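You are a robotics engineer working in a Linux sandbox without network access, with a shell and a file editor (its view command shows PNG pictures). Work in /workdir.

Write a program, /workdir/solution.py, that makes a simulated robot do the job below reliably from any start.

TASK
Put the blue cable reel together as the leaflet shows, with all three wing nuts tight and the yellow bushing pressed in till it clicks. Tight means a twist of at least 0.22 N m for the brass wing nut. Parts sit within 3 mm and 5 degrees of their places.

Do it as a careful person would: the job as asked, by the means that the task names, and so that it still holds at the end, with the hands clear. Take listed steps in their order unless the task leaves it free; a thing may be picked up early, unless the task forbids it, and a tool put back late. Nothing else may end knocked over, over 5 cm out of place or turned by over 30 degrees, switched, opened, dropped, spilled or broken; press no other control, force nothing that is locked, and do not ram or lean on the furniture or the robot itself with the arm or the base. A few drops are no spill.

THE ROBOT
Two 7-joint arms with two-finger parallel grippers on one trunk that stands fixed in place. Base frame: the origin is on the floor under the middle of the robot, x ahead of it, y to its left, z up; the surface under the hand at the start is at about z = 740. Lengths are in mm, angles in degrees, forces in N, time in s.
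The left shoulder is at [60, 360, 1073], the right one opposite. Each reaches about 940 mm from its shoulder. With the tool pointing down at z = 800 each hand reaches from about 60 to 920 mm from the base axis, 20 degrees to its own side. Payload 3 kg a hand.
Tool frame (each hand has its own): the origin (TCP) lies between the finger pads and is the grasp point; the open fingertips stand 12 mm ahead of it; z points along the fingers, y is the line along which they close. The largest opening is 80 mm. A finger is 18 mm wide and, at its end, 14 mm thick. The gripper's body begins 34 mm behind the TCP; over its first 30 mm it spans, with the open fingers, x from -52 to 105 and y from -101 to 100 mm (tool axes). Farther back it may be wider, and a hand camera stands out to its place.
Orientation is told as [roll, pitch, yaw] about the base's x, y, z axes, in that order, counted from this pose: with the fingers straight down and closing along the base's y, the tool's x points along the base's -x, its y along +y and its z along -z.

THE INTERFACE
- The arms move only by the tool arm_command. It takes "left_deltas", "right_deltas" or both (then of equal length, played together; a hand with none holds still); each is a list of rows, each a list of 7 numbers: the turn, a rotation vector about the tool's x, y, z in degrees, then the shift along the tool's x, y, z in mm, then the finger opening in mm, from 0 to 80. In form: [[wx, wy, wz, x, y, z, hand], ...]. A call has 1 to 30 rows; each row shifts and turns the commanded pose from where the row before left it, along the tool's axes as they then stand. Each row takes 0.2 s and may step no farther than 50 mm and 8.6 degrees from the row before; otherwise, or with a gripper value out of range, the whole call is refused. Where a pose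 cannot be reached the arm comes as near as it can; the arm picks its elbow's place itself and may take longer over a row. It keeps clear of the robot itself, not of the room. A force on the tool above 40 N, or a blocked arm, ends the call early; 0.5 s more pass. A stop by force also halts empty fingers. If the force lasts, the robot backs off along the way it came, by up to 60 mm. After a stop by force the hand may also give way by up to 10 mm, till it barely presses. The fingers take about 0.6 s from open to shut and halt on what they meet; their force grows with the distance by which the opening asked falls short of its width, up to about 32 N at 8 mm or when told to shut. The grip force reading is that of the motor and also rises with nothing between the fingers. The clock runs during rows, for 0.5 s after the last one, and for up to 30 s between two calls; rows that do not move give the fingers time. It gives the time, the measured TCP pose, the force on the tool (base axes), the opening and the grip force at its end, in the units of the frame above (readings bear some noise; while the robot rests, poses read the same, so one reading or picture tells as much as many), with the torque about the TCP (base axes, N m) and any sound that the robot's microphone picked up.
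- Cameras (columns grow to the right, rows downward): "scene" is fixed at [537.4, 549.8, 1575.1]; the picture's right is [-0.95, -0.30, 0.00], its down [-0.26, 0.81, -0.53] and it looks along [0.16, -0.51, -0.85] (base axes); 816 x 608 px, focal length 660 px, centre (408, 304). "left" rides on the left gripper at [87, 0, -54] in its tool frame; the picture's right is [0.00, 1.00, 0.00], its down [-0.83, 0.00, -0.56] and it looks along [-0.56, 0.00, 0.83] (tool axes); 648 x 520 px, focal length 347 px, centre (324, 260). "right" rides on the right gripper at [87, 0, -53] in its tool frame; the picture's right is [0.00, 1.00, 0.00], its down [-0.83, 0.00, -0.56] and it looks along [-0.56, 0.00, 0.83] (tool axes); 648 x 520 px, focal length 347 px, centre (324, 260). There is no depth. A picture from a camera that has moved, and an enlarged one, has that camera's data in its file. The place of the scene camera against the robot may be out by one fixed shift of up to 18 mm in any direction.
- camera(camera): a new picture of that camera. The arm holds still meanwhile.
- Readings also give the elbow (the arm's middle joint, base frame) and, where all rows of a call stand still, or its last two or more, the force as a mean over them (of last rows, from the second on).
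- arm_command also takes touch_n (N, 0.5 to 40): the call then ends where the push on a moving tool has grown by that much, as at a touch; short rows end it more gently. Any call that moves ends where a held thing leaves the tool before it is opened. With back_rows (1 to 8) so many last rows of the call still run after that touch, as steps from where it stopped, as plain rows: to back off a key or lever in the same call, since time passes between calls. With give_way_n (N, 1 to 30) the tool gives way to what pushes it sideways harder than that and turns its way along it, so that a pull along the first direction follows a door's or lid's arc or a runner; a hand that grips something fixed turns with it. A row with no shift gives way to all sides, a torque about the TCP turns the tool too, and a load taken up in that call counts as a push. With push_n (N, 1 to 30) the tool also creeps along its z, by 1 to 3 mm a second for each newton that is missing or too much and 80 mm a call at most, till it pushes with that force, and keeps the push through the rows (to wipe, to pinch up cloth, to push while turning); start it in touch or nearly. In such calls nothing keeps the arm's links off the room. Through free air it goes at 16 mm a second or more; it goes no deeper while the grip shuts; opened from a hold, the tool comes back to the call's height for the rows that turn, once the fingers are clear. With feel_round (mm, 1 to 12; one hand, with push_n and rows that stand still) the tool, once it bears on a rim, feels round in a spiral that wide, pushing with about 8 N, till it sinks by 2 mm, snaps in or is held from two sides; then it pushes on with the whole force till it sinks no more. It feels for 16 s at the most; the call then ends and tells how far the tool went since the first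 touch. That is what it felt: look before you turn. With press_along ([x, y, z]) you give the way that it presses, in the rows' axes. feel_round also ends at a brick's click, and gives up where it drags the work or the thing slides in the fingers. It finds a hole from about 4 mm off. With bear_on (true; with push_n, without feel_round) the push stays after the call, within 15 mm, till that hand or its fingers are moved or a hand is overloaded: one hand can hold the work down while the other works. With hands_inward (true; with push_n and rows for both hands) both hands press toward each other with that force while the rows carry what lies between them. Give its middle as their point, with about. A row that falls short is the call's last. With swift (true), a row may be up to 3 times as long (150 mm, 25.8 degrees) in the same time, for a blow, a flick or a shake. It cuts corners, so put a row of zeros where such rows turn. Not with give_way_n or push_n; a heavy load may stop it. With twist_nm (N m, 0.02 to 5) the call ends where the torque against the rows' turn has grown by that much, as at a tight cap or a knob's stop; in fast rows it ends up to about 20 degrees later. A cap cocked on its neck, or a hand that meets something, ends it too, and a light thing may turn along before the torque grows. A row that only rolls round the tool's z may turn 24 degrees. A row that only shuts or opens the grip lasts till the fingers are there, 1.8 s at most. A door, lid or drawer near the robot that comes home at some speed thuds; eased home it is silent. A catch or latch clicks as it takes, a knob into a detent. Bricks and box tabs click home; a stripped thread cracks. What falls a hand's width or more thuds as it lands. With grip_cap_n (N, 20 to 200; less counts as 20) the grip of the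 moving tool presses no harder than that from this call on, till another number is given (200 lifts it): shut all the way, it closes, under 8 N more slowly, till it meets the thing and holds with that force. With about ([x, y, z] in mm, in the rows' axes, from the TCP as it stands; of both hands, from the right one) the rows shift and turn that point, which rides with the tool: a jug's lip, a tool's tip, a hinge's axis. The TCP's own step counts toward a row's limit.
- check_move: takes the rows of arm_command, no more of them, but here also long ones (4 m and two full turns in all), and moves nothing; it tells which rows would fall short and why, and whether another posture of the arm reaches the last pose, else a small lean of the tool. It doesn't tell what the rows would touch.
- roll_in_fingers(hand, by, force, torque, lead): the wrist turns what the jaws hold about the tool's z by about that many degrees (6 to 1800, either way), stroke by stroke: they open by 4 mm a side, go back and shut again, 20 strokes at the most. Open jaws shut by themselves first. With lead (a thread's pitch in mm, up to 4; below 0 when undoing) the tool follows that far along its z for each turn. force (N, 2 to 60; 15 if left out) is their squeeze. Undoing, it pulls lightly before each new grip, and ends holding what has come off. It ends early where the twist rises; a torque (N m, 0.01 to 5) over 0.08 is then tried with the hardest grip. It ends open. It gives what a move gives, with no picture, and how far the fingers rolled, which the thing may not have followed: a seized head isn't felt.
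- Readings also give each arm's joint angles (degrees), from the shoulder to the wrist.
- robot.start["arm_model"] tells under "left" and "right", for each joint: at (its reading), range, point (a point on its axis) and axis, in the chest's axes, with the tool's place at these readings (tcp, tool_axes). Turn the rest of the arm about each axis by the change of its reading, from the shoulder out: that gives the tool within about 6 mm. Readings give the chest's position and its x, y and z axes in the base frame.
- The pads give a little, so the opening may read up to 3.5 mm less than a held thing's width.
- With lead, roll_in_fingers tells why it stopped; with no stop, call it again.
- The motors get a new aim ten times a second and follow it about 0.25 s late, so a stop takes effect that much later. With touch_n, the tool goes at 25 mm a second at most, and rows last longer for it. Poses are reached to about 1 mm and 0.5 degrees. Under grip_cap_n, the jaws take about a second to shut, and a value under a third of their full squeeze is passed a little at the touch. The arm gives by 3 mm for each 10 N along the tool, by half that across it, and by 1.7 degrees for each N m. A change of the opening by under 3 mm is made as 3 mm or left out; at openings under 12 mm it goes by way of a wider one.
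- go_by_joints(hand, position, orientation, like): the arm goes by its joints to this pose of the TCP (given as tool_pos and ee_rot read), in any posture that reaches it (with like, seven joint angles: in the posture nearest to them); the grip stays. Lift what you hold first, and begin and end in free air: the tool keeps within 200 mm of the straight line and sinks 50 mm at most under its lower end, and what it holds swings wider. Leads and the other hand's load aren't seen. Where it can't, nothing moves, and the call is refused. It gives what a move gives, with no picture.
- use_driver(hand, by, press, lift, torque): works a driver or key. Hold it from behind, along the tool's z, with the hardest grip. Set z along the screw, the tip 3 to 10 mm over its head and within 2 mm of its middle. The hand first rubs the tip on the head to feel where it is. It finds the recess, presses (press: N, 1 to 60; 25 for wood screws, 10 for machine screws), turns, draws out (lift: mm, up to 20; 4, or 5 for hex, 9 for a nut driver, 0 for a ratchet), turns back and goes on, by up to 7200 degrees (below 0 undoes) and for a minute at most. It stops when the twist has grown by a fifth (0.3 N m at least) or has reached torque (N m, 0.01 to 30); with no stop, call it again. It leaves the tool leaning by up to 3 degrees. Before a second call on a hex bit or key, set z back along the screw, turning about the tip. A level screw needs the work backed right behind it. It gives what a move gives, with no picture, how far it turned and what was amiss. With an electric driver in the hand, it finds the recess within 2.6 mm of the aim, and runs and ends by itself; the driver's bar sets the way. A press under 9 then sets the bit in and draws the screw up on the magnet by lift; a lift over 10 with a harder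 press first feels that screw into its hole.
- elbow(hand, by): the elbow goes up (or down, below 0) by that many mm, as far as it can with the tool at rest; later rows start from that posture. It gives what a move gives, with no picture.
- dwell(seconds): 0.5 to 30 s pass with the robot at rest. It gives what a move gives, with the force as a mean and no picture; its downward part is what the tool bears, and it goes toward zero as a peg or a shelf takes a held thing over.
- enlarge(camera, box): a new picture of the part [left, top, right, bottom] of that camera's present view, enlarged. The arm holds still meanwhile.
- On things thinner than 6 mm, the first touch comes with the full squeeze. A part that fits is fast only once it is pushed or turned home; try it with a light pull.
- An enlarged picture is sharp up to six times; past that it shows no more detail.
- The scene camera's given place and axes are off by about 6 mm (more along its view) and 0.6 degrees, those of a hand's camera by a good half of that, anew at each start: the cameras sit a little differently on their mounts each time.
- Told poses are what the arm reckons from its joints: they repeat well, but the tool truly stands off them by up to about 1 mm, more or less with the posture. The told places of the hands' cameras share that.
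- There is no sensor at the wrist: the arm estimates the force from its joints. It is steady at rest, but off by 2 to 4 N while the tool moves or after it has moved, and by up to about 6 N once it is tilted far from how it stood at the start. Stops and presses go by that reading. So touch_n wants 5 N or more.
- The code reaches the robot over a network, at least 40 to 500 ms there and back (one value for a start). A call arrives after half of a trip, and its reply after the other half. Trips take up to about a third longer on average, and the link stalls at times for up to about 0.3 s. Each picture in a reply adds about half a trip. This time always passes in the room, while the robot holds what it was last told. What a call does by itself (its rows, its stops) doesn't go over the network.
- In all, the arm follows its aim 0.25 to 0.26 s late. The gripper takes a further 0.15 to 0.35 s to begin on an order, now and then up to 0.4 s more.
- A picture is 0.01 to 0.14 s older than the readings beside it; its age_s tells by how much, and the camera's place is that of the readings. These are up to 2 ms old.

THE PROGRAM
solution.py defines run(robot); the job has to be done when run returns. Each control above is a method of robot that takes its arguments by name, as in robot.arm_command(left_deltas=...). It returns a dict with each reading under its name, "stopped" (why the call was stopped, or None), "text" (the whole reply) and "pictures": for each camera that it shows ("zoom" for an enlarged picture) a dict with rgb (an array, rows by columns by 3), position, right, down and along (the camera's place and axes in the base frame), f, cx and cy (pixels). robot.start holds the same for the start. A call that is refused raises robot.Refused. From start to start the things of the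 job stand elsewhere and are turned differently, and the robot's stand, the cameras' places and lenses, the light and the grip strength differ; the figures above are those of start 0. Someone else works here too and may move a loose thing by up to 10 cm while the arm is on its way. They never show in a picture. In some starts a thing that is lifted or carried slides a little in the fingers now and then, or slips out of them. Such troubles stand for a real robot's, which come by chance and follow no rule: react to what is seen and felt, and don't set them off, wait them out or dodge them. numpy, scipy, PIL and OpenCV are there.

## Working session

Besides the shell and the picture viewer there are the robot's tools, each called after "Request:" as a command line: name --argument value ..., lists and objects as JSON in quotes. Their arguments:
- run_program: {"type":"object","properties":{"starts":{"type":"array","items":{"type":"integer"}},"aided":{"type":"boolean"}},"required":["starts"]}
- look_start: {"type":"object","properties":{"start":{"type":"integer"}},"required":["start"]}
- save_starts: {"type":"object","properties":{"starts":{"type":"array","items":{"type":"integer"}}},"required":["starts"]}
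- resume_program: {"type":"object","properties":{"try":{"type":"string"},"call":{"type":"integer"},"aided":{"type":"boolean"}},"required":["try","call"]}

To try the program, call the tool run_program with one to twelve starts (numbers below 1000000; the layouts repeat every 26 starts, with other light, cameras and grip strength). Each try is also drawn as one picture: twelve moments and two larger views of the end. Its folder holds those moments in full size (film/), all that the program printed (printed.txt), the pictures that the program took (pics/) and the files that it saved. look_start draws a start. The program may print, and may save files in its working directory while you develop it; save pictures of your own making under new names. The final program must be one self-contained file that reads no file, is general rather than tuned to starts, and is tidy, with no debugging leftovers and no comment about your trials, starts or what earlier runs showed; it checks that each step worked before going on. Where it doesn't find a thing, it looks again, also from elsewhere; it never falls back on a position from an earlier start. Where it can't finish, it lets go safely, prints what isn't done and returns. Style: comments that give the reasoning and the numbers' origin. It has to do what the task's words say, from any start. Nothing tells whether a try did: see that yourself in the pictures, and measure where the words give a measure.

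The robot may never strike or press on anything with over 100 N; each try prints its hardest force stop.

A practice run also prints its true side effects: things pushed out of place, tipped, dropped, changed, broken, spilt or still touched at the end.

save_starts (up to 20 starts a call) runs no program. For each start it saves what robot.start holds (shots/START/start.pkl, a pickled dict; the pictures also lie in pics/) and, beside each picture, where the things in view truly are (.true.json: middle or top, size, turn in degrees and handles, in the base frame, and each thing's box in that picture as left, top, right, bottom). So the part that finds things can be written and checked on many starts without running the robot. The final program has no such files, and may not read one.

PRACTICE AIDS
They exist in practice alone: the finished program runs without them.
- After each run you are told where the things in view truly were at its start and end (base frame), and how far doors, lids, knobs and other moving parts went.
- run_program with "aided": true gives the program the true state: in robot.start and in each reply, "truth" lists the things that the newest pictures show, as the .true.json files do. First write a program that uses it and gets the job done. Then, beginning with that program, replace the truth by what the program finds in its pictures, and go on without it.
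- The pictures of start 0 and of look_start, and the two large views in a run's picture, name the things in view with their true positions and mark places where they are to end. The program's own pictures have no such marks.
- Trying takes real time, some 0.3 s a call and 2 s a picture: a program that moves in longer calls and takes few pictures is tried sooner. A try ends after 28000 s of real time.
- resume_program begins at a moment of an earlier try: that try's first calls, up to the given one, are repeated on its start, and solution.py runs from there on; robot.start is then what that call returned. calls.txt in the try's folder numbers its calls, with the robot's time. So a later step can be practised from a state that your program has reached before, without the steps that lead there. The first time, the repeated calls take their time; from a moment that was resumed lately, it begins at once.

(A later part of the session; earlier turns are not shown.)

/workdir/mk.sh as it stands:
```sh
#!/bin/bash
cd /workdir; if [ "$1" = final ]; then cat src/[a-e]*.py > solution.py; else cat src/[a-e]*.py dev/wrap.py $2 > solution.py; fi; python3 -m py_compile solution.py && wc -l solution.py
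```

```bash
cd /workdir && cat src/e_job.py | sed -n 480,926p
```

```text
            return 10 * max(stretch + 8, 0) + wrist / 5 + 5 * max(wrist - 145, 0)

        @functools.lru_cache(None)
        def can_take(index):
            hold = holds[index]
            tool = thing.pose @ hold.pose
            hover = tool @ nudge(z=-approach(thing.part, hold) - 12)
            way = [nudge(z=z) @ pose for z in (0, 40, 80) for pose in (tool, hover)]
            return (all(is_clear(pose, hold.opening, obstacles) for pose in way)
                    and arm.reaches(at_height(hover, CRUISE), hover, tool))

        ranked = []
        for index, hold in enumerate(holds):
            tool = thing.pose @ hold.pose
            if is_clear(tool, hold.opening, ()) and (first := hold.cost + strain(tool)) < np.inf:
                ranked += [(first + strain(target @ hold.pose), index, target) for target in targets]
        tries = 0
        for cost, index, target in sorted(ranked, key=lambda item: item[0]):
            if cost == np.inf or tries == 25:
                break
            hold = holds[index]
            if is_clear(target @ hold.pose, hold.width + 10, obstacles, 1) and can_take(index):
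                tools = [pose @ hold.pose for pose in (thing.pose, target)]
                if arm.reaches(*[at_height(tool, z) for tool in tools for z in (CRUISE, tool[2, 3], CRUISE)]):
                    return hold, target
                tries += 1
        return None, None

    def grip(self, arm, thing, hold):
        """Looks closely, grips the thing and lifts it off."""
        part, back = thing.part, approach(thing.part, hold)
        arm.travel(thing.pose @ hold.pose @ nudge(z=-back - 12), grip=hold.opening)
        view, pose = arm.look(), thing.pose
        if pose[2, 2] > 0.9995:
            pose, share = locate(part, view, pose, 12, 16)
            if part is Stave:       # it may lean in the comb
                pose, share = fit(part, view, pose, (1, 1, 0.3, 0.3, 1.5, 2))
        else:
            pose, share = fit(part, view, pose, (1, 1, 0.3, 0.3, 0.3, 1), frame=nudge(*middle_of(part, pose)))
        tool = pose @ hold.pose
        if share < SURE[part] or not is_clear(nudge(z=1) @ tool, hold.opening, self.obstacles(thing), 1):
            raise Astray(thing)
        thing.pose = pose
        # Pads that lean across a stave tip it. The hand stands aside, so that the foot does not shove the comb.
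        tool = nudge(*0.7 * (pose - tool @ squared(inv(tool) @ pose, hold))[:2, 3]) @ tool
        arm.go(tool @ nudge(z=-back))
        # A low thing that lies is taken as deep as can be: with the fingertips on its floor.
        room = apply(tool, under_hand(hold.opening))[:, 2].min() - apply(pose, cloud(part))[:, 2].min()
        sink = room + 5 if pose[2, 2] < 0.9 and 0 < room < 3.5 else 0
        arm.move(tool, nudge(z=-sink) @ tool, step=5, touch_n=6 if sink else 8)
        if norm((arm.pose - tool)[:3, 3]) < 3 + sink:
            arm.set_grip(0)
            # The pads give by up to 3.5 mm.
            if abs(arm.width - hold.width) < 3.5:
                arm.thing, arm.hold, arm.held = thing, hold, squared(inv(arm.pose) @ pose, hold)
                arm.go(nudge(z=6) @ arm.aim, step=3)
                return
            arm.set_grip(hold.opening)
        arm.go(tool @ nudge(z=-back))
        raise Astray(thing)

    def free_spots(self, arm, thing):
        """Places on this arm's side of the table with room all round, the best first."""
        outlines = [(footprint(part, pose), 130 if part is LowerFlange else 60) for part, pose in self.obstacles(thing)]

        def cost(place):
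            gaps = [norm(points - place[:2, 3], axis=1).min() - thing.part.radius - room for points, room in outlines]
            return apart(place, thing.pose) - 10 * min(*gaps, 0) + 10 * max(apart(place, arm.shoulder) - REACH + 40, 0)

        near = int(BRINK + max(thing.part.radius, thing.part.height / 3))
        places = [upright((x, y * arm.outward), TABLE) for x in range(near, 860, 15) for y in range(60, 480, 15)]
        return distinct(sorted(places, key=cost), 70)[:3]

    def set_down(self, arm, pose):
        """Carries what is held to a pose on the table, lowers it by touch and lets go."""
        arm.carry(pose, self.obstacles(arm.thing))
        tool = pose @ inv(arm.held)
        arm.move(nudge(z=12) @ tool, step=10, touch_n=8)
        arm.move(nudge(z=-12) @ tool, step=3, touch_n=6)
        back = approach(arm.thing.part, arm.hold)
        arm.set_grip(arm.hold.opening)
        arm.go(arm.aim @ nudge(z=-back), step=10)

    def stand_free(self, thing):
        """Stands a thing that lies, is hemmed in or is far off where there is room, or gets it a step nearer to that."""
        part = thing.part
        for (angle, attitudes), side in itertools.product(rests(part), (thing.pose[1, 3], -thing.pose[1, 3])):
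            arm = self.arms[int(side < 0)]
            spots = self.free_spots(arm, thing)
            if part.height < 25 and self.seats(UpperFlange) and angle < 45:
                # Beside so low a part the hand can lean far enough only on the brink of the reel.
                spots += [upright(self.reel[:3, 3] + 95 * unit(way * arm.outward), DECK) for way in (60, 100, 140)]
            targets = [spot @ nudge(rz=yaw) @ attitude
                       for spot, yaw, attitude in itertools.product(spots, around(12), attitudes)]
            hold, target = self.choose_hold(arm, thing, all_holds(part), targets)
            if hold:
                self.grip(self.arm_on(side), thing, hold)
                self.set_down(arm, target)
                return
        self.drag_free(thing)

    def ways_out(self, arm, thing):
        """Level shifts that get a thing to where it can be gripped, the best first."""
        obstacles = self.obstacles(thing)
        relief, points = Relief(obstacles), apply(thing.pose, cloud(thing.part)[:300])
        middle = points.mean(0)
        grips = [(thing.pose @ hold.pose, hold.opening) for hold in all_holds(thing.part)]
        grips = [(tool, opening) for tool, opening in grips if tilt(tool) < 25 and is_clear(tool, opening, ())]
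        grips = grips[::len(grips) // 25 + 1]

        def crowding(shifts):
            moved = points + shifts[:, None]
            return np.clip(relief.heights[relief.cells(moved)] - moved[..., 2], 0, 10).mean()

        def is_free(tool, opening):
            return arm.stretch(tool) < 0 and all(is_clear(nudge(z=z) @ tool, opening, obstacles, 6) for z in (0, 40))

        def cost(way):
            """What it runs into on the way; then what is round it, how far off it is and whether it can be gripped."""
            return (3 * crowding(np.linspace(0, way, 12)) + norm(way) / 1000 + crowding(way + grid(30, 15) - 8 * UP)
                    + max(apart(nudge(*middle + way), arm.shoulder) - (REACH - 130), 0) / 100
                    + (not any(is_free(nudge(*way) @ tool, opening) for tool, opening in grips)))

        # The thing has to stay well within the table.
        return sorted((way for length in (35, 70, 110, 160) for way in length * unit(around(16))
                       if (middle + way)[0] > BRINK + 20 and abs(middle + way)[1] < 480), key=cost)

    def drag_free(self, thing):
        """Slides a thing that leaves no room for the fingers, with their tips pressed on top of it."""
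        obstacles, points = self.obstacles(thing), apply(thing.pose, cloud(thing.part))
        top = points.mean(0)
        arm = self.arm_on(top[1])
        bearing = heading(top - arm.shoulder[:3, 3])
        if thing.part is UpperFlange:
            top -= 90 * unit(bearing)       # it has a hole in its middle
        top[2] = points[norm(points[:, :2] - top[:2], axis=1) < 15, 2].max()
        # Leaning back, the hand reaches further; it then touches with the rim of its 18 mm wide fingertips.
        tools = [hand_pose(top + 9 * np.sin(np.radians(lean)) * UP, yaw, lean * unit(bearing - 90))
                 @ nudge(z=-FINGERTIP) for lean in (0, 25, 42) for yaw in around(24)]
        tools = [tool for tool in sorted(tools, key=lambda tool: 10 * tilt(tool) + abs(arm.wrist(tool)))
                 if arm.stretch(tool) < 8 and all(is_clear(nudge(z=z) @ tool, 14, obstacles, 2) for z in (0, 60))]
        for way, tool in itertools.product(self.ways_out(arm, thing), tools):
            if (all(is_clear(nudge(*way * part) @ tool, 14, obstacles, 2) for part in (0.33, 0.67, 1))
                    and arm.reaches(nudge(z=100) @ tool, tool, nudge(*way) @ tool)):
                arm.travel(nudge(z=12) @ tool, grip=14)
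                arm.move(nudge(z=-8) @ tool, step=3, touch_n=5)
                arm.move(nudge(*way) @ arm.aim, step=6, push_n=6, press_along=arm.downward())
                arm.rise()
                thing.pose = nudge(*way) @ thing.pose
                return
        raise Stuck(f"no way to grip the {thing.part.name}")

    def take(self, side, thing, seats):
        """Picks a thing up so that it can go to one of the seats. Returns the arm and that seat."""
        self.busy = thing
        for _ in range(6):
            arm = self.arm_on(side)
            hold, target = self.choose_hold(arm, thing, fitting_holds(thing.part), [self.reel @ seat for seat in seats])
            if hold:
                self.grip(arm, thing, hold)
                return arm, inv(self.reel) @ target
            self.stand_free(thing)
            self.find_again(thing)
        raise Stuck(f"no way to grip the {thing.part.name}")

    def free_hands(self):
        """Stands what is held on the table and lifts both hands, a leaning one last."""
        for arm in sorted(self.arms, key=lambda arm: tilt(arm.pose)):
            if thing := arm.thing:
                foot = at_height(thing.pose, lowest(thing.part, thing.pose))
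                self.set_down(arm, nudge(*(self.free_spots(arm, thing)[0] - foot)[:3, 3]) @ thing.pose)
            arm.rise()

    def recover(self):
        """After a mishap: frees the hands, and finds the thing concerned and the reel anew."""
        self.free_hands()
        if self.busy in self.loose:
            self.find_again(self.busy)
        self.look_at_reel(self.inner_arm())
        if not self.seats(UpperFlange) and apart(self.best_place(), self.reel) > 30:
            self.draw_reel_near()

    # ---- putting a part in its place

    @staticmethod
    def see_held(arm):
        """A picture, in which the held part is found: it can slide and swing between the pads."""
        view = arm.look()
        if abs(arm.width - arm.hold.width) > 4:
            raise Astray(arm.thing)
        pose, share = locate_held(arm.thing.part, view, arm.thing.pose)
        if share > 0.4:
            arm.thing.pose, arm.held = pose, inv(arm.pose) @ pose
        return view

    def bring(self, arm, wait):
        """Carries the held part to a pose in the reel's frame and looks at both. Returns the picture."""
        for _ in range(3):
            if apart(arm.thing.pose, self.reel @ wait) > 25 or (arm.thing.pose - self.reel @ wait)[2, 3] > 50:
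                arm.carry(self.reel @ wait, self.obstacles(arm.thing))
            arm.move(self.reel @ wait @ inv(arm.held), step=10, rest=2, touch_n=8)
            view = self.see_held(arm)
            # The upper flange hides the reel, which was looked at just before; a nut is aimed at its rod alone.
            if arm.thing.part in (UpperFlange, Nut) or self.see_reel(view, close=True):
                return view
            self.look_at_reel(arm)
        raise Stuck("lost sight of the reel")

    def lower(self, arm, seat, entry, touch):
        """Lowers the held part by touch from entry mm over its seat. Returns how high it stays."""
        tool = self.reel @ seat @ inv(arm.held)
        # First across, then down in two stages, each of which makes up for the miss of the one before.
        for height in (max((arm.aim - tool)[2, 3], entry + 6), entry + 3, -8):
            if arm.move(nudge(z=height) @ tool, step=4, rest=1, touch_n=touch)["stopped"]:
                break
        return (arm.pose - tool)[2, 3]

    def insert(self, arm, seat, wait, entry, touch=6):
        """Sets the held part in its seat. wait: where to look at both; entry: the height at which they meet."""
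        knack = self.knack[arm.thing.part]
        # The seats have about 1 mm of play. The reel's turn is seen less well than its place, so a
        # stave mostly misses along its groove, the seat's y.
        for shift in np.array([(0, 0), (0, 1.4), (0, -1.4), (0, 0), (1.3, 0), (-1.3, 0), (0, 2.5), (0, -2.5)]):
            self.bring(arm, seat @ wait)
            if -5 < self.lower(arm, seat @ nudge(*knack + shift), entry, touch) < 2.5:
                # Much of a miss is the camera's, and will be the same for the next part of this kind.
                knack += shift / 2
                return
            arm.go(at_height(arm.aim, (self.reel @ seat @ inv(arm.held))[2, 3] + wait[2, 3]), step=6)
        raise Astray(arm.thing)

    def note_fitted(self, thing, seat):
        self.loose.remove(thing)
        self.fitted.append((thing.part, seat))

    def let_go(self, arm, seat):
        """Opens just enough to keep off the neighbours, and looks whether all is in its place."""
        self.note_fitted(arm.thing, seat)
        arm.set_grip(arm.width + 12)
        arm.go(nudge(z=22) @ arm.aim, step=8)
        self.check_reel(arm)

    # ---- the leaflet's steps

    def fit_tube(self):
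        tube = self.things(Tube)[0]
        arm, seat = self.take(tube.pose[1, 3], tube, SEATS[Tube])
        # The spigot stands 13 mm proud of the tube's seat.
        self.insert(arm, seat, nudge(z=21), 13)
        self.let_go(arm, seat)

    def next_slot(self, also_taken=()):
        """A free slot beside the staves that are in, and the turn that makes it face the comb."""
        free, taken = self.free_seats(Stave, also_taken), [*self.seats(Stave), *also_taken]
        beside = [slot for slot in free if any(apart(slot, other) < 80 for other in taken)] or free
        # Of two equal turns, the one that draws the hand in is the better.
        return min(((slot, wrap(60 * self.stave_side - heading((self.reel @ slot)[:3, 0]))) for slot in beside),
                   key=lambda item: abs(item[1] - 20 * self.stave_side * bool(also_taken)), default=(None, None))

    def turn_reel(self, arm, slot):
        """By the stave that has just gone in, turns the reel until the next slot faces the comb.

        After the last one, two rods are turned to the side that has two wing nuts.
        """
        turn = self.next_slot([slot])[1]
        if turn is None:
            side, inward = np.sign(np.median([nut.pose[1, 3] for nut in self.things(Nut)])), 20 * self.stave_side
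            turn = wrap(-90 * side - heading(self.reel[:3, 0]) - inward, 120) + inward
        # As the staves leave the comb there is more room for the reel; it is eased there on the way.
        shift = (self.best_place() - self.reel)[:3, 3]
        shift *= 15 / max(norm(shift), 15)
        tool, turn = arm.pose, np.clip(turn, -75, 75)
        way = [nudge(*shift * part) @ about(self.reel[:3, 3], turn * part) @ tool for part in np.arange(1, 13) / 12]
        if arm.reaches(way[-1]):
            arm.move(*way, touch_n=14)
            moved = arm.pose @ inv(tool) @ self.reel
            self.reel = upright(moved[:3, 3], TABLE, heading(moved[:3, 0]))

    def fit_stave(self):
        """Each stave goes in beside the last, so the leaflet's three neighbours come first."""
        stave = min(self.things(Stave), key=lambda thing: apart(thing.pose, self.reel) + 3 * tilt(thing.pose))
        arm, slot = self.take(self.stave_side, stave, [self.next_slot()[0]])
        # It comes in from outside, where its slanting sides leave room, 9 mm over the groove's floor.
        self.insert(arm, slot, nudge(x=20, z=17), 9)
        self.turn_reel(arm, slot)
        self.let_go(arm, slot)

    def fit_upper_flange(self):
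        flange = self.things(UpperFlange)[0]
        self.look_at_reel(self.arm_on(flange.pose[1, 3]))
        arm, seat = self.take(flange.pose[1, 3], flange, SEATS[UpperFlange])
        # The rods' tips meet its underside 19 mm before it seats.
        self.insert(arm, seat, nudge(z=32), 20, touch=8)
        self.let_go(arm, seat)

    def hold_reel(self, holder, rod):
        """Presses the reel down with shut fingers, leaning away from the hand that turns a nut on that rod.

        Returns the pose by which the hand can leave again.
        """
        centre = at_height(self.reel, DECK)[:3, 3]
        # At least 130 degrees round from the rod the two hands clear each other.
        angles = [angle for angle in around(36) if abs(wrap(angle - heading(rod - centre[:2]))) >= 130]
        for angle in sorted(angles, key=lambda angle: abs(wrap(angle - 95 * holder.outward))):
            tool = hand_pose(centre + 96 * unit(angle) + 14 * UP, angle + 180, 38 * unit(angle + 90))
            outside = nudge(*60 * unit(angle)) @ at_height(tool, 975)
            if holder.reaches(outside, tool):
                holder.travel(outside, grip=0)
                holder.go(nudge(z=12) @ tool, rest=1)
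                if holder.move(nudge(z=-12) @ tool, step=3, touch_n=6)["stopped"]:
                    # With 15 N near the rim, friction holds well over the 1 N m that a nut gets at most.
                    holder.move(rest=4, push_n=15, bear_on=True, press_along=holder.downward())
                    return outside
        raise Stuck("the other hand cannot hold the reel")

    def start_nut(self, arm, seat):
        """Sets the held nut on its rod, whose tip then reaches 5 mm into it, and gives it half a turn."""
        for _ in range(4):
            view = self.bring(arm, nudge(z=26) @ seat)
            goal = at_height(self.reel @ seat, TABLE)
            rod, share = locate(Rod, view, goal, 7, 0, [(Nut, arm.thing.pose)])
            if share < SURE[Rod]:
                self.look_at_reel(arm)
                continue
            self.reel = nudge(*(rod - goal)[:2, 3]) @ self.reel
            if self.lower(arm, seat, 11, 5) > 9:
                arm.move(rest=3, push_n=4, feel_round=2)
            if 3 < (arm.thing.pose - self.reel @ seat)[2, 3] < 9:
                # A light push lets the thread catch.
                arm.move(*[about(arm.thing.pose[:3, 3], -angle) @ arm.aim for angle in range(30, 181, 30)], push_n=3)
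                return
            arm.go(nudge(z=20) @ arm.aim, step=6)
        raise Astray(arm.thing)

    def is_on_rod(self, nut, seat):
        x, y, z = (inv(self.reel @ seat) @ nut.pose)[:3, 3]
        return np.hypot(x, y) < 6 and -4 < z < 10 and nut.pose[2, 2] > 0.95

    def fit_nut(self):
        pairs = itertools.product(sorted(self.things(Nut), key=lambda thing: thing.pose[1, 3]),
                                  sorted(self.free_seats(Nut), key=lambda seat: (self.reel @ seat)[1, 3]))
        # A nut that a mishap has left on its rod must not be pulled at.
        nut, seat = min(pairs, key=lambda pair: not self.is_on_rod(*pair))
        self.busy, side = nut, (self.reel @ seat - self.reel)[1, 3]
        arm = self.arm_on(side)
        # Over strokes that start at this yaw the camera stays on the side away from the other hand.
        first = 95 - 90 * arm.outward
        if self.is_on_rod(nut, seat):
            winding = Winding(arm, nut, first)
            winding.take_up()
        else:
            self.look_at_reel(arm)
            seat = seat @ nudge(rz=first + 6 - heading(self.reel[:3, 0]))
            arm, seat = self.take(side, nut, [seat, seat @ nudge(rz=180)])
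            if abs(wrap(yaw_and_lean(self.reel @ seat @ arm.hold.pose)[0] - first)) > 90:
                seat = seat @ nudge(rz=180)
            self.start_nut(arm, seat)
            winding = Winding(arm, nut, first)
            winding.run_down()
        holder = self.right if arm is self.left else self.left
        outside = self.hold_reel(holder, winding.rod)
        tight = winding.tighten()
        holder.go(nudge(z=15) @ holder.aim, outside)
        if not tight:
            raise Astray(nut)
        self.note_fitted(nut, upright(seat[:2, 3], DECK - TABLE, heading((inv(self.reel) @ nut.pose)[:3, 0])))

    def press_home(self, arm, bushing, seat):
        """Presses on the bushing's cap until it clicks."""
        tool = hand_pose(apply(self.reel @ seat, (Bushing.height + FINGERTIP) * UP), yaw_and_lean(arm.pose)[0])
        # The arm was measured to give by 0.65 mm a newton. Short steps add 4 N each, up to the robot's
        # own stop at 40 N; long ones overrun that stop by up to 12 N, for the stiffest fit of 45 N.
        for step in (2.5, 8, 8):
            if arm.clicked:
                break
            arm.go(nudge(z=10) @ tool, step=6)
            # Opened by 22 mm, the fingertips bear on the cap on both sides of its bore.
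            arm.set_grip(22)
            arm.move(nudge(z=-6) @ tool, step=2, touch_n=6)
            if abs(arm.pose - tool)[2, 3] > 4:
                raise Astray(bushing)
            for _ in range(int(40 / step)):
                if arm.clicked or arm.press(step):
                    break
        if not arm.clicked:
            raise Stuck("the bushing does not click")

    def fit_bushing(self):
        bushing = self.things(Bushing)[0]
        self.look_at_reel(self.arm_on(bushing.pose[1, 3]))
        arm, seat = self.take(bushing.pose[1, 3], bushing, SEATS[Bushing])
        arm.clicked = False
        # Set in the collar it rests 1 mm over its seat, with its cap 12 mm over its foot.
        self.insert(arm, nudge(z=1) @ seat, nudge(z=22), 11)
        arm.set_grip(arm.width + 12)
        self.press_home(arm, bushing, seat)
        self.note_fitted(bushing, seat)
        arm.rise()

    def remaining(self):
        """The parts still to be fitted, in the leaflet's order, each with its step."""
        order = ((Tube, 1, self.fit_tube), (Stave, 6, self.fit_stave), (UpperFlange, 1, self.fit_upper_flange),
                 (Nut, 3, self.fit_nut), (Bushing, 1, self.fit_bushing))
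        return [(part, step) for part, count, step in order for _ in range(count - len(self.seats(part)))]

    def assemble(self):
        self.get_ready()
        # A part that slips or is moved is an everyday matter; being stuck gets three more tries in all.
        patience = {Astray: 18, Stuck: 3}
        upset = False
        while self.remaining():
            try:
                if upset:
                    self.recover()
                upset = False
                self.remaining()[0][1]()
            except (Astray, Stuck) as mishap:
                upset, self.busy = True, getattr(mishap, "thing", self.busy)
                patience[type(mishap)] -= 1
                if patience[type(mishap)] < 0:
                    raise
        # A bushing that has clicked must not be pulled at again, so this last look is only for the report.
        arm = self.inner_arm()
        if not any(self.is_seated(self.look_at_reel(arm, yaw * arm.outward), *self.fitted[-1]) for yaw in (0, -70)):
            raise Stuck("the bushing has clicked, but is not seen in its place")

    def withdraw(self):
        """Takes the hands away. What is still held is let go only once it rests on something."""
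        with contextlib.suppress(Stuck, Astray):
            self.free_hands()
        for arm in self.arms:
            with contextlib.suppress(Stuck, Astray):
                if arm.thing:
                    arm.move(at_height(arm.aim, TABLE), step=5, touch_n=6)
                    arm.set_grip(arm.hold.opening)
                arm.park()


def run(robot):
    job = Assembly(robot)
    try:
        job.assemble()
        print("The reel is together.")
    except Exception as reason:     # whatever it is, the hands have to be taken away and the state told
        undone = ", ".join(part.name for part, _ in job.remaining()) or "nothing"
        print(f"Stopped: {reason}. Not fitted: {undone}.")
    job.withdraw()
```

```bash
cd /workdir && cat src/d_arm.py; cat dev/wrap.py; cat dev/sum.sh
```

```text
# ---------------------------------------------------------------- moving

CRUISE = 930.0      # TCP height at which the empty hand clears the finished reel by 40 mm
REACH = 800.0       # level reach from a shoulder with the fingers down, from the task's figures


def hand_pose(place, yaw, lean=np.zeros(3)):
    """The tool pointing down at a yaw, then leaned by a level rotation vector. The camera looks along the yaw."""
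    return nudge(*place, *lean) @ nudge(rz=yaw) @ DOWN


def yaw_and_lean(tool):
    """The inverse of hand_pose."""
    axis = np.cross(UP, -tool[:3, 2])
    lean = axis / (norm(axis) + 1e-12) * tilt(tool)
    return heading((nudge(0, 0, 0, *-lean) @ tool @ DOWN)[:3, 0]), lean


def is_clear(tool, opening, obstacles, margin=4.0):
    """Whether the hand, and the room behind it, is clear of the table and the obstacles."""
    return (apply(tool, under_hand(opening))[:, 2].min() > TABLE + 0.9
            and not any(in_hand(apply(inv(tool) @ pose, cloud(part)), opening, margin).any()
                        for part, pose in obstacles if apart(pose, tool) < part.radius + 220))


def fell_short(reply):
    return reply["stopped"] or "out of reach" in reply["text"]


class Relief:
    """The height of the tallest obstacle within a margin of each place, on a 2 mm grid."""

    def __init__(self, obstacles, margin=6):
        self.heights = np.full(np.diff(REGION, axis=0)[0] // 2, TABLE, np.float32)
        for part, pose in obstacles:
            points = apply(pose, cloud(part))
            np.maximum.at(self.heights, self.cells(points), points[:, 2])
        self.heights = cv2.dilate(self.heights, cv2.getStructuringElement(cv2.MORPH_ELLIPSE, (margin + 1, margin + 1)))

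    def cells(self, points):
        return tuple(np.clip((points[..., k] - REGION[0, k]) / 2, 0, size - 1).astype(int)
                     for k, size in enumerate(self.heights.shape))

    def lift(self, points):
        """How far these points have to be raised to pass over everything."""
        return (self.heights[self.cells(points)] - points[..., 2]).max()


class Arm:
    def __init__(self, robot, side):
        self.robot, self.side = robot, side
        self.outward = 1 if side == "left" else -1
        self.shoulder = nudge(60, 360 * self.outward, 1073)
        self.mount = np.eye(4)              # the camera's true place against its told one
        self.doubt = 4.0                    # how far that may be out, until it is calibrated
        self.grip = 80.0
        self.thing = self.hold = None       # what is in the fingers, and how it was taken
        self.held = None                    # its pose in the tool's frame
        self.clicked = False                # whether something was heard to snap in during its moves
        self.note(robot.start)
        self.aim = self.pose                # where the next row starts from
        self.lens = apply(inv(self.pose), np.array(robot.start["pictures"][side]["position"]))

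    def note(self, reply):
        self.pose = nudge(*reply[self.side + "_tool_pos"])
        self.pose[:3, :3] = Rotation.from_euler("xyz", reply[self.side + "_ee_rot"], degrees=True).as_matrix()
        self.pose = self.pose @ DOWN
        self.width = reply[self.side + "_grip_width"]
        self.squeeze = reply[self.side + "_grasp_force"]
        self.twist = reply[self.side + "_ft_torque"][2]

    def downward(self):
        """Straight down, in the tool's axes."""
        return (-self.pose[2, :3]).tolist()

    def wrist(self, tool):
        """The last joint's angle from the middle of its range: it follows the yaw less the arm's bearing."""
        bearing = heading(tool[:3, 3] - self.shoulder[:3, 3])
        return wrap(yaw_and_lean(tool)[0] - bearing + 45 * self.outward)

    def stretch(self, tool):
        """How far a pose is beyond reach: the wrist lies 210 mm behind the TCP and 88 mm to any side."""
        x, y, z = apply(inv(tool), self.shoulder[:3, 3])
        return np.hypot(np.hypot(x, y) - 88, z + 210) - (REACH - 86)

    def path(self, start, goal, step=45.0, turn=8.0, count=None):
        """Poses on a straight line, turning the way round that avoids the wrist's stop."""
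        (yaw, lean), (goal_yaw, goal_lean) = yaw_and_lean(start), yaw_and_lean(goal)
        swing = self.wrist(goal) - self.wrist(start)
        swing += wrap(goal_yaw - yaw - swing)
        shift = goal[:3, 3] - start[:3, 3]
        count = count or int(max(norm(shift) / step, np.hypot(swing, norm(goal_lean - lean)) / turn) - 1e-6) + 1
        return [hand_pose(start[:3, 3] + shift * part, yaw + swing * part, lean + (goal_lean - lean) * part)
                for part in np.arange(1, count + 1) / count]

    def through(self, goals, step, turn):
        return [pose for start, goal in zip([self.aim, *goals], goals) for pose in self.path(start, goal, step, turn)]

    def rows(self, poses):
        steps = [inv(a) @ b for a, b in zip([self.aim] + poses, poses)]
        return [[*np.round([*turn_of(step), *step[:3, 3]], 4).tolist(), float(self.grip)] for step in steps]

    def command(self, rows, **options):
        """Plays rows; the reply's text covers all the calls that this takes."""
        text = ""
        for first in range(0, len(rows), 30):
            try:
                reply = self.robot.arm_command(**{self.side + "_deltas": rows[first:first + 30]}, **options)
            except self.robot.Refused as refusal:
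                self.aim = self.pose
                raise Stuck(f"a move was refused ({refusal})") from refusal
            self.note(reply)
            self.clicked |= bool(re.search("heard:.*(snap|click)", reply["text"]))
            text += reply["text"]
            if fell_short(reply):
                break
        return {**reply, "text": text}

    def move(self, *goals, grip=None, step=45.0, turn=8.0, rest=0, **options):
        """Straight moves through the goals, followed by rest rows. Returns the robot's reply."""
        goals = goals or [self.aim]
        goal = goals[-1]
        self.grip = self.grip if grip is None else grip
        way = inv(self.aim) @ goal
        reply = self.command(self.rows(self.through(goals, step, turn) + [goal] * rest), **options)
        miss = inv(goal) @ self.pose
        if fell_short(reply) or "push_n" in options:
            self.aim = self.pose
        elif norm(way[:3, 3]) > 3 or norm(turn_of(way)) > 3:
            # Part of the miss is lasting, more so after a long way; the next move makes up for that part.
            self.aim = goal @ nudge(*miss[:3, 3] * (0.8 if norm(way[:3, 3]) > 60 else 0.35), *0.3 * turn_of(miss))
        else:
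            self.aim = goal
        if self.thing:
            self.thing.pose = self.pose @ self.held
            if self.width < 1.5 or "left the tool" in reply["text"]:
                lost, self.thing = self.thing, None
                raise Astray(lost)
        return reply

    def go(self, *goals, **options):
        """A move through free air, which has to arrive."""
        reply = self.move(*goals, **options)
        miss = inv(goals[-1]) @ self.pose
        # After a push of 10 N the robot's own aim lies 7 mm from ours, which one move does not make up.
        if norm(miss[:3, 3]) > (6 if fell_short(reply) else 14) or norm(turn_of(miss)) > 4:
            reason = reply["stopped"] or "out of reach"
            raise Stuck(f"the {self.side} hand did not get to {goals[-1][:3, 3].round()} ({reason})")

    def rise(self, z=CRUISE):
        """Straight up, except that a stretched arm has to draw in a little on the way."""
        if self.pose[2, 3] < z - 3:
            goal = at_height(self.aim, z)
            self.go(nudge(*unit(heading((self.shoulder - goal)[:3, 3])) * max(self.stretch(goal), 0)) @ goal)

    def travel(self, goal, grip=None):
        """Up, across and down, so that the hand passes over everything on the table."""
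        # A leaning hand's body hangs lower than its fingers, and so may what it holds.
        z = CRUISE + 1.5 * max(tilt(goal), tilt(self.aim), 20) - 30 + 45 * bool(self.thing)
        self.rise(z)
        self.go(at_height(goal, max(z, goal[2, 3])), grip=grip, rest=1)
        if goal[2, 3] < z:
            self.go(goal, rest=1)

    def carry(self, goal, obstacles):
        """Takes what is held to a pose, round tall things rather than over them, and no higher than need be."""
        # The upper flange sags and sways on its collar, so it is given a wider berth.
        aside, above = (24, 20) if self.thing.part is UpperFlange else (6, 9)
        start, end, relief = self.aim, goal @ inv(self.held), Relief(obstacles, aside)
        load = apply(self.held, cloud(self.thing.part)[:800])
        # A leaning hand also has to get its wrist past things.
        hand = under_hand(self.width, 260 if max(tilt(start), tilt(end)) > 18 else 35)
        turning = [start] + self.path(start, end, count=24)
        shapes = np.array([np.vstack([load, hand]) @ pose[:3, :3].T for pose in turning])
        ground = TABLE - shapes[:, :len(load), 2].min()

        def height(a, b, shapes):
            return relief.lift(np.linspace([*a[:2, 3], 0], [*b[:2, 3], 0], len(shapes))[:, None] + shapes) + above

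        def detours(pose, shape):
            # Only over the strip of the table that the job is known to stand on.
            xs = 600, 800, start[0, 3], end[0, 3]
            vias = [nudge(*length * unit(angle + heading(pose[:3, 0]))) @ pose
                    for length in (45, 100, 160, 220) for angle in around(12)]
            return [(via, height(pose, via, np.array([shape] * 16))) for via in [pose] + vias
                    if min(xs) <= via[0, 3] <= max(xs) and self.stretch(via) <= max(self.stretch(pose), -15)]

        def route(out, back, middle):
            """The corners of three level legs, and their cost: length, weighted by height."""
            heights = np.maximum.accumulate([start[2, 3], out[1], middle, max(back[1], end[2, 3])])
            corners = list(map(at_height, (start, out[0], out[0], back[0], back[0], end), heights[1:].repeat(2)))
            points = np.array([pose[:3, 3] for pose in (start, *corners, end)])
            weights = (points[1:, 2] + points[:-1, 2]) / 2 - ground + 20
            return norm(np.diff(points, axis=0), axis=1) @ weights, corners

        best, least = None, np.inf
        pairs = itertools.product(detours(start, shapes[0]), detours(end, shapes[-1]))
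        for bound, out, back in sorted(((route(*pair, 0)[0], *pair) for pair in pairs), key=lambda item: item[0]):
            if bound >= least:
                break
            cost, corners = route(out, back, height(out[0], back[0], shapes))
            if cost < least:
                best, least = corners, cost
        # Each rise ends with a row at rest, or the arm would cut the corner.
        self.go(*[best[k] for k in (0, 0, 1, 2, 2, 3, 4, 4, 5)], step=20, turn=7)

    def press(self, depth):
        """Aims that much further down, whatever is in the way. Returns whether the robot has stopped by itself."""
        goal = nudge(z=-depth) @ self.aim
        reply = self.command(self.rows([goal, goal]))
        self.aim = self.pose if reply["stopped"] else goal
        return bool(reply["stopped"])

    def reaches(self, *goals):
        """Whether the hand can go through these poses in turn, clear of the robot itself."""
        rows = self.rows(self.through(goals, 400, 75))[:30]
        return "fall short" not in self.robot.check_move(**{self.side + "_deltas": rows})["text"]

        self.thing = None
        self.move(grip=opening, rest=2)

    def look(self):
        return View(self.robot.camera(camera=self.side)["pictures"][self.side], self)

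    def within_reach(self, tool, slack=30):
        """The pose, drawn in towards the shoulder if need be."""
        offset = (tool - self.shoulder)[:2, 3]
        return nudge(*offset * min((REACH - slack) / norm(offset) - 1, 0)) @ tool

    def park(self):
        self.travel(hand_pose((480, 400 * self.outward, 1000), 0))




# ================= DEV WRAPPER =================
import pickle as _pk, sys as _sys, traceback as _tb, time as _time
np.set_printoptions(precision=1,suppress=True,linewidth=220)
_LOG=open('log.txt','w'); _print=print
def _log(*a): _print(*a,file=_LOG,flush=True)
def print(*a): _print(*a); _log(*a)
_T0=_time.time()
_S=dict(n=0,truth={},views=[],fits=[])
_NAMES={'lower flange':'lower reel flange','upper flange':'upper reel flange','axle tube':'axle tube','stave':'barrel stave','wing nut':'brass wing nut','bushing':'axle bushing'}
def _d(T): return '%s y%.1f t%.1f'%(T[:3,3],heading(T[:3,0]),tilt(T))
def _who(k=2):
    f=_sys._getframe(k); out=[]
    while f and len(out)<2:
        n=f.f_code.co_name
        if n not in('move','go','command','set_grip','rise','travel','<listcomp>','<lambda>','w','look','<genexpr>') and not n.startswith('_'): out.append(n)
        f=f.f_back
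    return '<'.join(out)
class _Robot:
    def __init__(s,r): s.r=r; s.start=r.start; s.Refused=r.Refused
    def __getattr__(s,name):
        def w(**kw):
            r=getattr(s.r,name)(**kw); _S['n']+=1; _S['last']=r
            if name=='camera':
                _S['truth']=r.get('truth',[])
                if not _S['views']: _log('camera keys',list(r))
            if name=='arm_command' and 'crack' in r['text']: _print('CRACK',_S['n'])
            if name=='check_move' and 'fall short' in r['text']: _log(_S['n'],'check',_who(),r['text'][:130].replace('\n',' '))
            return r
        return w
_cmd=Arm.command
def _command(s,rows,**kw):
    r=_cmd(s,rows,**kw)
    extra=[l for l in r['text'].split('\n') if not l.startswith(('t:','left_','right_','chest','left joints','right joints'))]
    y,l=yaw_and_lean(s.pose)
    if 'thud' in r['text'] or 'left the tool' in r['text']: _print('DROP',_S['n'],_who(),s.pose[:3,3])
    extra=[e.replace('the force on the tool changed by as much as was asked','touch').replace('; the commanded pose is now the measured one','') for e in extra]
    _log(_S['n'],s.side[0],_who(),s.pose[:3,3],'y%.1f l%.1f'%(y,norm(l)),'f',np.array(r[s.side+'_force']),'m%.2f'%r[s.side+'_ft_torque'][2],'w',s.width,'g',s.squeeze,'q7 %d'%r[s.side+'_joint angles'][6],'t%d r%d'%(r['t'],_time.time()-_T0),' '.join(extra)[:260])
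    return r
Arm.command=_command
_look=Arm.look
def _lk(s):
    v=_look(s); v.n=_S['n']; v.truth=_S['truth']
    _S['views'].append(dict(n=v.n,side=s.side,tool=v.tool,opening=v.opening,truth=v.truth,who=_who(),mount=s.mount,lens=s.lens)); return v
Arm.look=_lk
def _err(part,T,v):
    ts=[t for t in getattr(v,'truth',[]) if t['name']==_NAMES.get(part.name)]
    if not ts: return ''
    c=apply(T,np.array([-3.9 if part is Stave else 0,0,part.height/2])); t=min(ts,key=lambda t:norm(c-t['centre']))
    ye=wrap(heading(T[:3,0])-t['yaw']-(90 if part is Stave else 0),part.symmetry) if part.symmetry else 0
    return 'ERR %s y%.1f truetilt %s'%(c-t['centre'],ye,t.get('tilt'))
_fit=fit
def fit(part,view,pose,sigma,others=(),frame=None):
    T,sh=_fit(part,view,pose,sigma,others,frame); who=_who(); views=[view]
    if _S['fits'] and _S['fits'][-1]['views']==[view.n] and abs(_S['fits'][-1]['T']-T).max()<.3: return T,sh
    _S['fits'].append(dict(part=part.name,views=[v.n for v in views],T=T,T0=pose,share=sh,who=who,others=[(p.name,q) for p,q in others]))
    if 'detect' not in who and 'guesses' not in who: _log('    fit',who,part.name,[v.n for v in views],'%.2f'%sh,_d(T),_err(part,T,views[-1]),('inhand %s %s'%((inv(frame)@T)[:3,3],turn_of(inv(frame)@T@inv(pose)@frame)) if frame is not None else ''))
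    return T,sh
_fa=Assembly.find_again
def _find_again(s,t):
    _fa(s,t); _log('    FOUND',t.part.name,_d(t.pose),'z2 %.2f xup %.2f'%(t.pose[2,2],t.pose[2,0]),_err(t.part,t.pose,type('v',(),dict(truth=_S['truth']))))
Assembly.find_again=_find_again
_fall=fit_all
def fit_all(part,views,pose,others):
    T,sh=_fall(part,views,pose,others); _S['fits'].append(dict(part=part.name,views=[v.n for v in views],T=T,T0=pose,share=sh,who='all',others=[(p.name,q) for p,q in others]))
    if sh>.45: _log('      all',part.name,'%.2f'%sh,_d(T),_err(part,T,views[-1]))
    return T,sh
_ch=Assembly.choose_hold
def _choose_hold(s,arm,t,holds,targets):
    h,T=_ch(s,arm,t,holds,targets)
    if h: _log('    HOLD',arm.side,t.part.name,'cost %.0f w%.0f lean %.0f -> %.0f'%(h.cost,h.width,tilt(t.pose@h.pose),tilt(T@h.pose)),_d(T))
    return h,T
Assembly.choose_hold=_choose_hold
_cal=calibrate
def calibrate(views,pose):
    T,sh=_cal(views,pose); m=views[0].arm.mount
    _log('    CAL',views[0].arm.side,'%.2f'%sh,m[:3,3],np.round(turn_of(m),2).tolist(),_d(T),_err(LowerFlange,T,views[-1])); _S['mount_'+views[0].arm.side]=m
    return T,sh
_run=run
def _save(job,name):
    _S.setdefault('states',{})[_S['n']]=dict(name=name,reel=job.reel,fitted=[(p.name,q) for p,q in job.fitted],loose=[(t.part.name,t.pose) for t in job.loose],mounts=[a.mount for a in job.arms],grips=[a.grip for a in job.arms],extra={k:v for k,v in vars(job).items() if k=='stave_side'})
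    _log('== STATE',_S['n'],name)
def _load(job,st):
    P={p.name:p for p in(LowerFlange,UpperFlange,Tube,Stave,Nut,Bushing,Comb)}
    job.reel=np.array(st['reel']); job.fitted=[(P[p],np.array(q)) for p,q in st['fitted']]; job.loose=[Thing(P[p],np.array(q)) for p,q in st['loose']]
    for a,m,g in zip(job.arms,st['mounts'],st['grips']): a.mount=np.array(m); a.doubt=.3; a.grip=g; _S['mount_'+a.side]=a.mount
    for k,v in st['extra'].items(): setattr(job,k,v)
for _n in('get_ready','fit_tube','fit_stave','fit_upper_flange','fit_nut','fit_bushing','recover'):
    def _mk(f,n=_n):
        def g(s,*a):
            try: r=f(s,*a)
            except Astray as e:
                _log('!! ASTRAY',n,e,_d(e.thing.pose),'line',[x.name for x in _tb.extract_tb(e.__traceback__)][1:]); _print('astray',_S['n'],n,e); _save(s,'astray %d'%s.loose.index(e.thing)); raise
            except Stuck as e:
                _log('!! STUCK',n,e,'line',[x.name for x in _tb.extract_tb(e.__traceback__)][1:]); _print('stuck',_S['n'],n,e); _save(s,'stuck'); raise
            except Exception: print(_tb.format_exc()[-700:]); raise
            _save(s,n); return r
        g.__name__='_g'; return g
    setattr(Assembly,_n,_mk(getattr(Assembly,_n)))
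def _resume(robot,st):
    job=Assembly(robot); _load(job,st)
    job.get_ready=lambda: None
    return job
def _truth(arm,*names):
    v=arm.look(); _log('   TRUE',[(t['name'][-5:],t['centre'],t['yaw'],t.get('tilt')) for t in v.truth if any(n in t['name'] for n in names)]); return v
_sg=Arm.set_grip
def _set_grip(s,o):
    _sg(s,o)
    if o==24 and globals().get('TRUTH',1) and s.robot.start.get('truth'): _truth(s,'wing nut','upper')
Arm.set_grip=_set_grip
def run(robot):
    for side in('left','right'):
        if side not in robot.start['pictures']: robot.start['pictures'][side]=robot.camera(camera=side)['pictures'][side]
    try: globals().get('experiment',_run)(_Robot(robot))
    except Exception: print(_tb.format_exc()[-700:])
    _S.pop('last',None); _pk.dump(_S,open('log.pkl','wb'))
#!/bin/bash
# sum.sh RUN: the short story of a run
for f in $(ls /workdir/runs/$1*/log.txt); do echo "#### $f"
grep -hE "FOUND|STUCK|ASTRAY|Stopped|DROP|thud|crack|drag_free<|check |snap|out of reach|force on the tool|Error" $f | sed 's/; the commanded.*//; s/ f \[[^]]*\]//; s/stops so far.* N//' | cut -c1-${W:-170} | head -${N:-24}
grep -hE "HOLD" $f | sed -E 's/ *HOLD (.)[a-z]* .*(...) cost ([0-9]+) w[0-9]+ lean ([0-9]+) -> ([0-9]+).*/\1:\2:\3:\4/' | tr '\n' ' '; echo
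grep -hE "^== STATE" $f | awk '{printf "%s:%s ",$3,$4}' | sed 's/fit_//g'; echo
python3 - $f <<'P'
import re,sys
L=open(sys.argv[1]).read().split('\n'); out=[]; prev=None
for l in L:
    m=re.match(r'(\d+) (.) (?:tighten|run_down)\S* \[(.*?)\] y(\S+) .* m(\S+) w (\S+)',l)
    if m:
        c=(m[1],float(m[4]),float(m[5]),float(m[6]))
        if prev and prev[3]<17 and c[3]>23 and int(c[0])==int(prev[0])+1: out.append('%s:%.2f/w%.1f/y%d'%(c[0],prev[2]-c[2],prev[3],prev[1]))
        prev=c
print('twists',*out)
print('min shares',{k:min([float(m[1]) for l in L if (m:=re.search(k+r' \[\d+\] (\S+)',l))] or [9]) for k in('is_seated<check_reel stave','see_reel<bring lower flange','see_reel<bring upper flange')},'lowers',sum('lower<' in l and 'touch' in l for l in L))
P
done
```

```bash
cd /workdir && python3 - <<'P'
p='src/e_job.py'; s=open(p).read()
s=s.replace('"""Stands a thing that lies, is hemmed in or is far off where there is room, or gets it a step nearer to that."""','"""Stands a thing that lies, is hemmed in or is far off where there is room, or gets it nearer to that."""')
open(p,'w').write(s)
P
./mk.sh
```

```text
2109 solution.py
```

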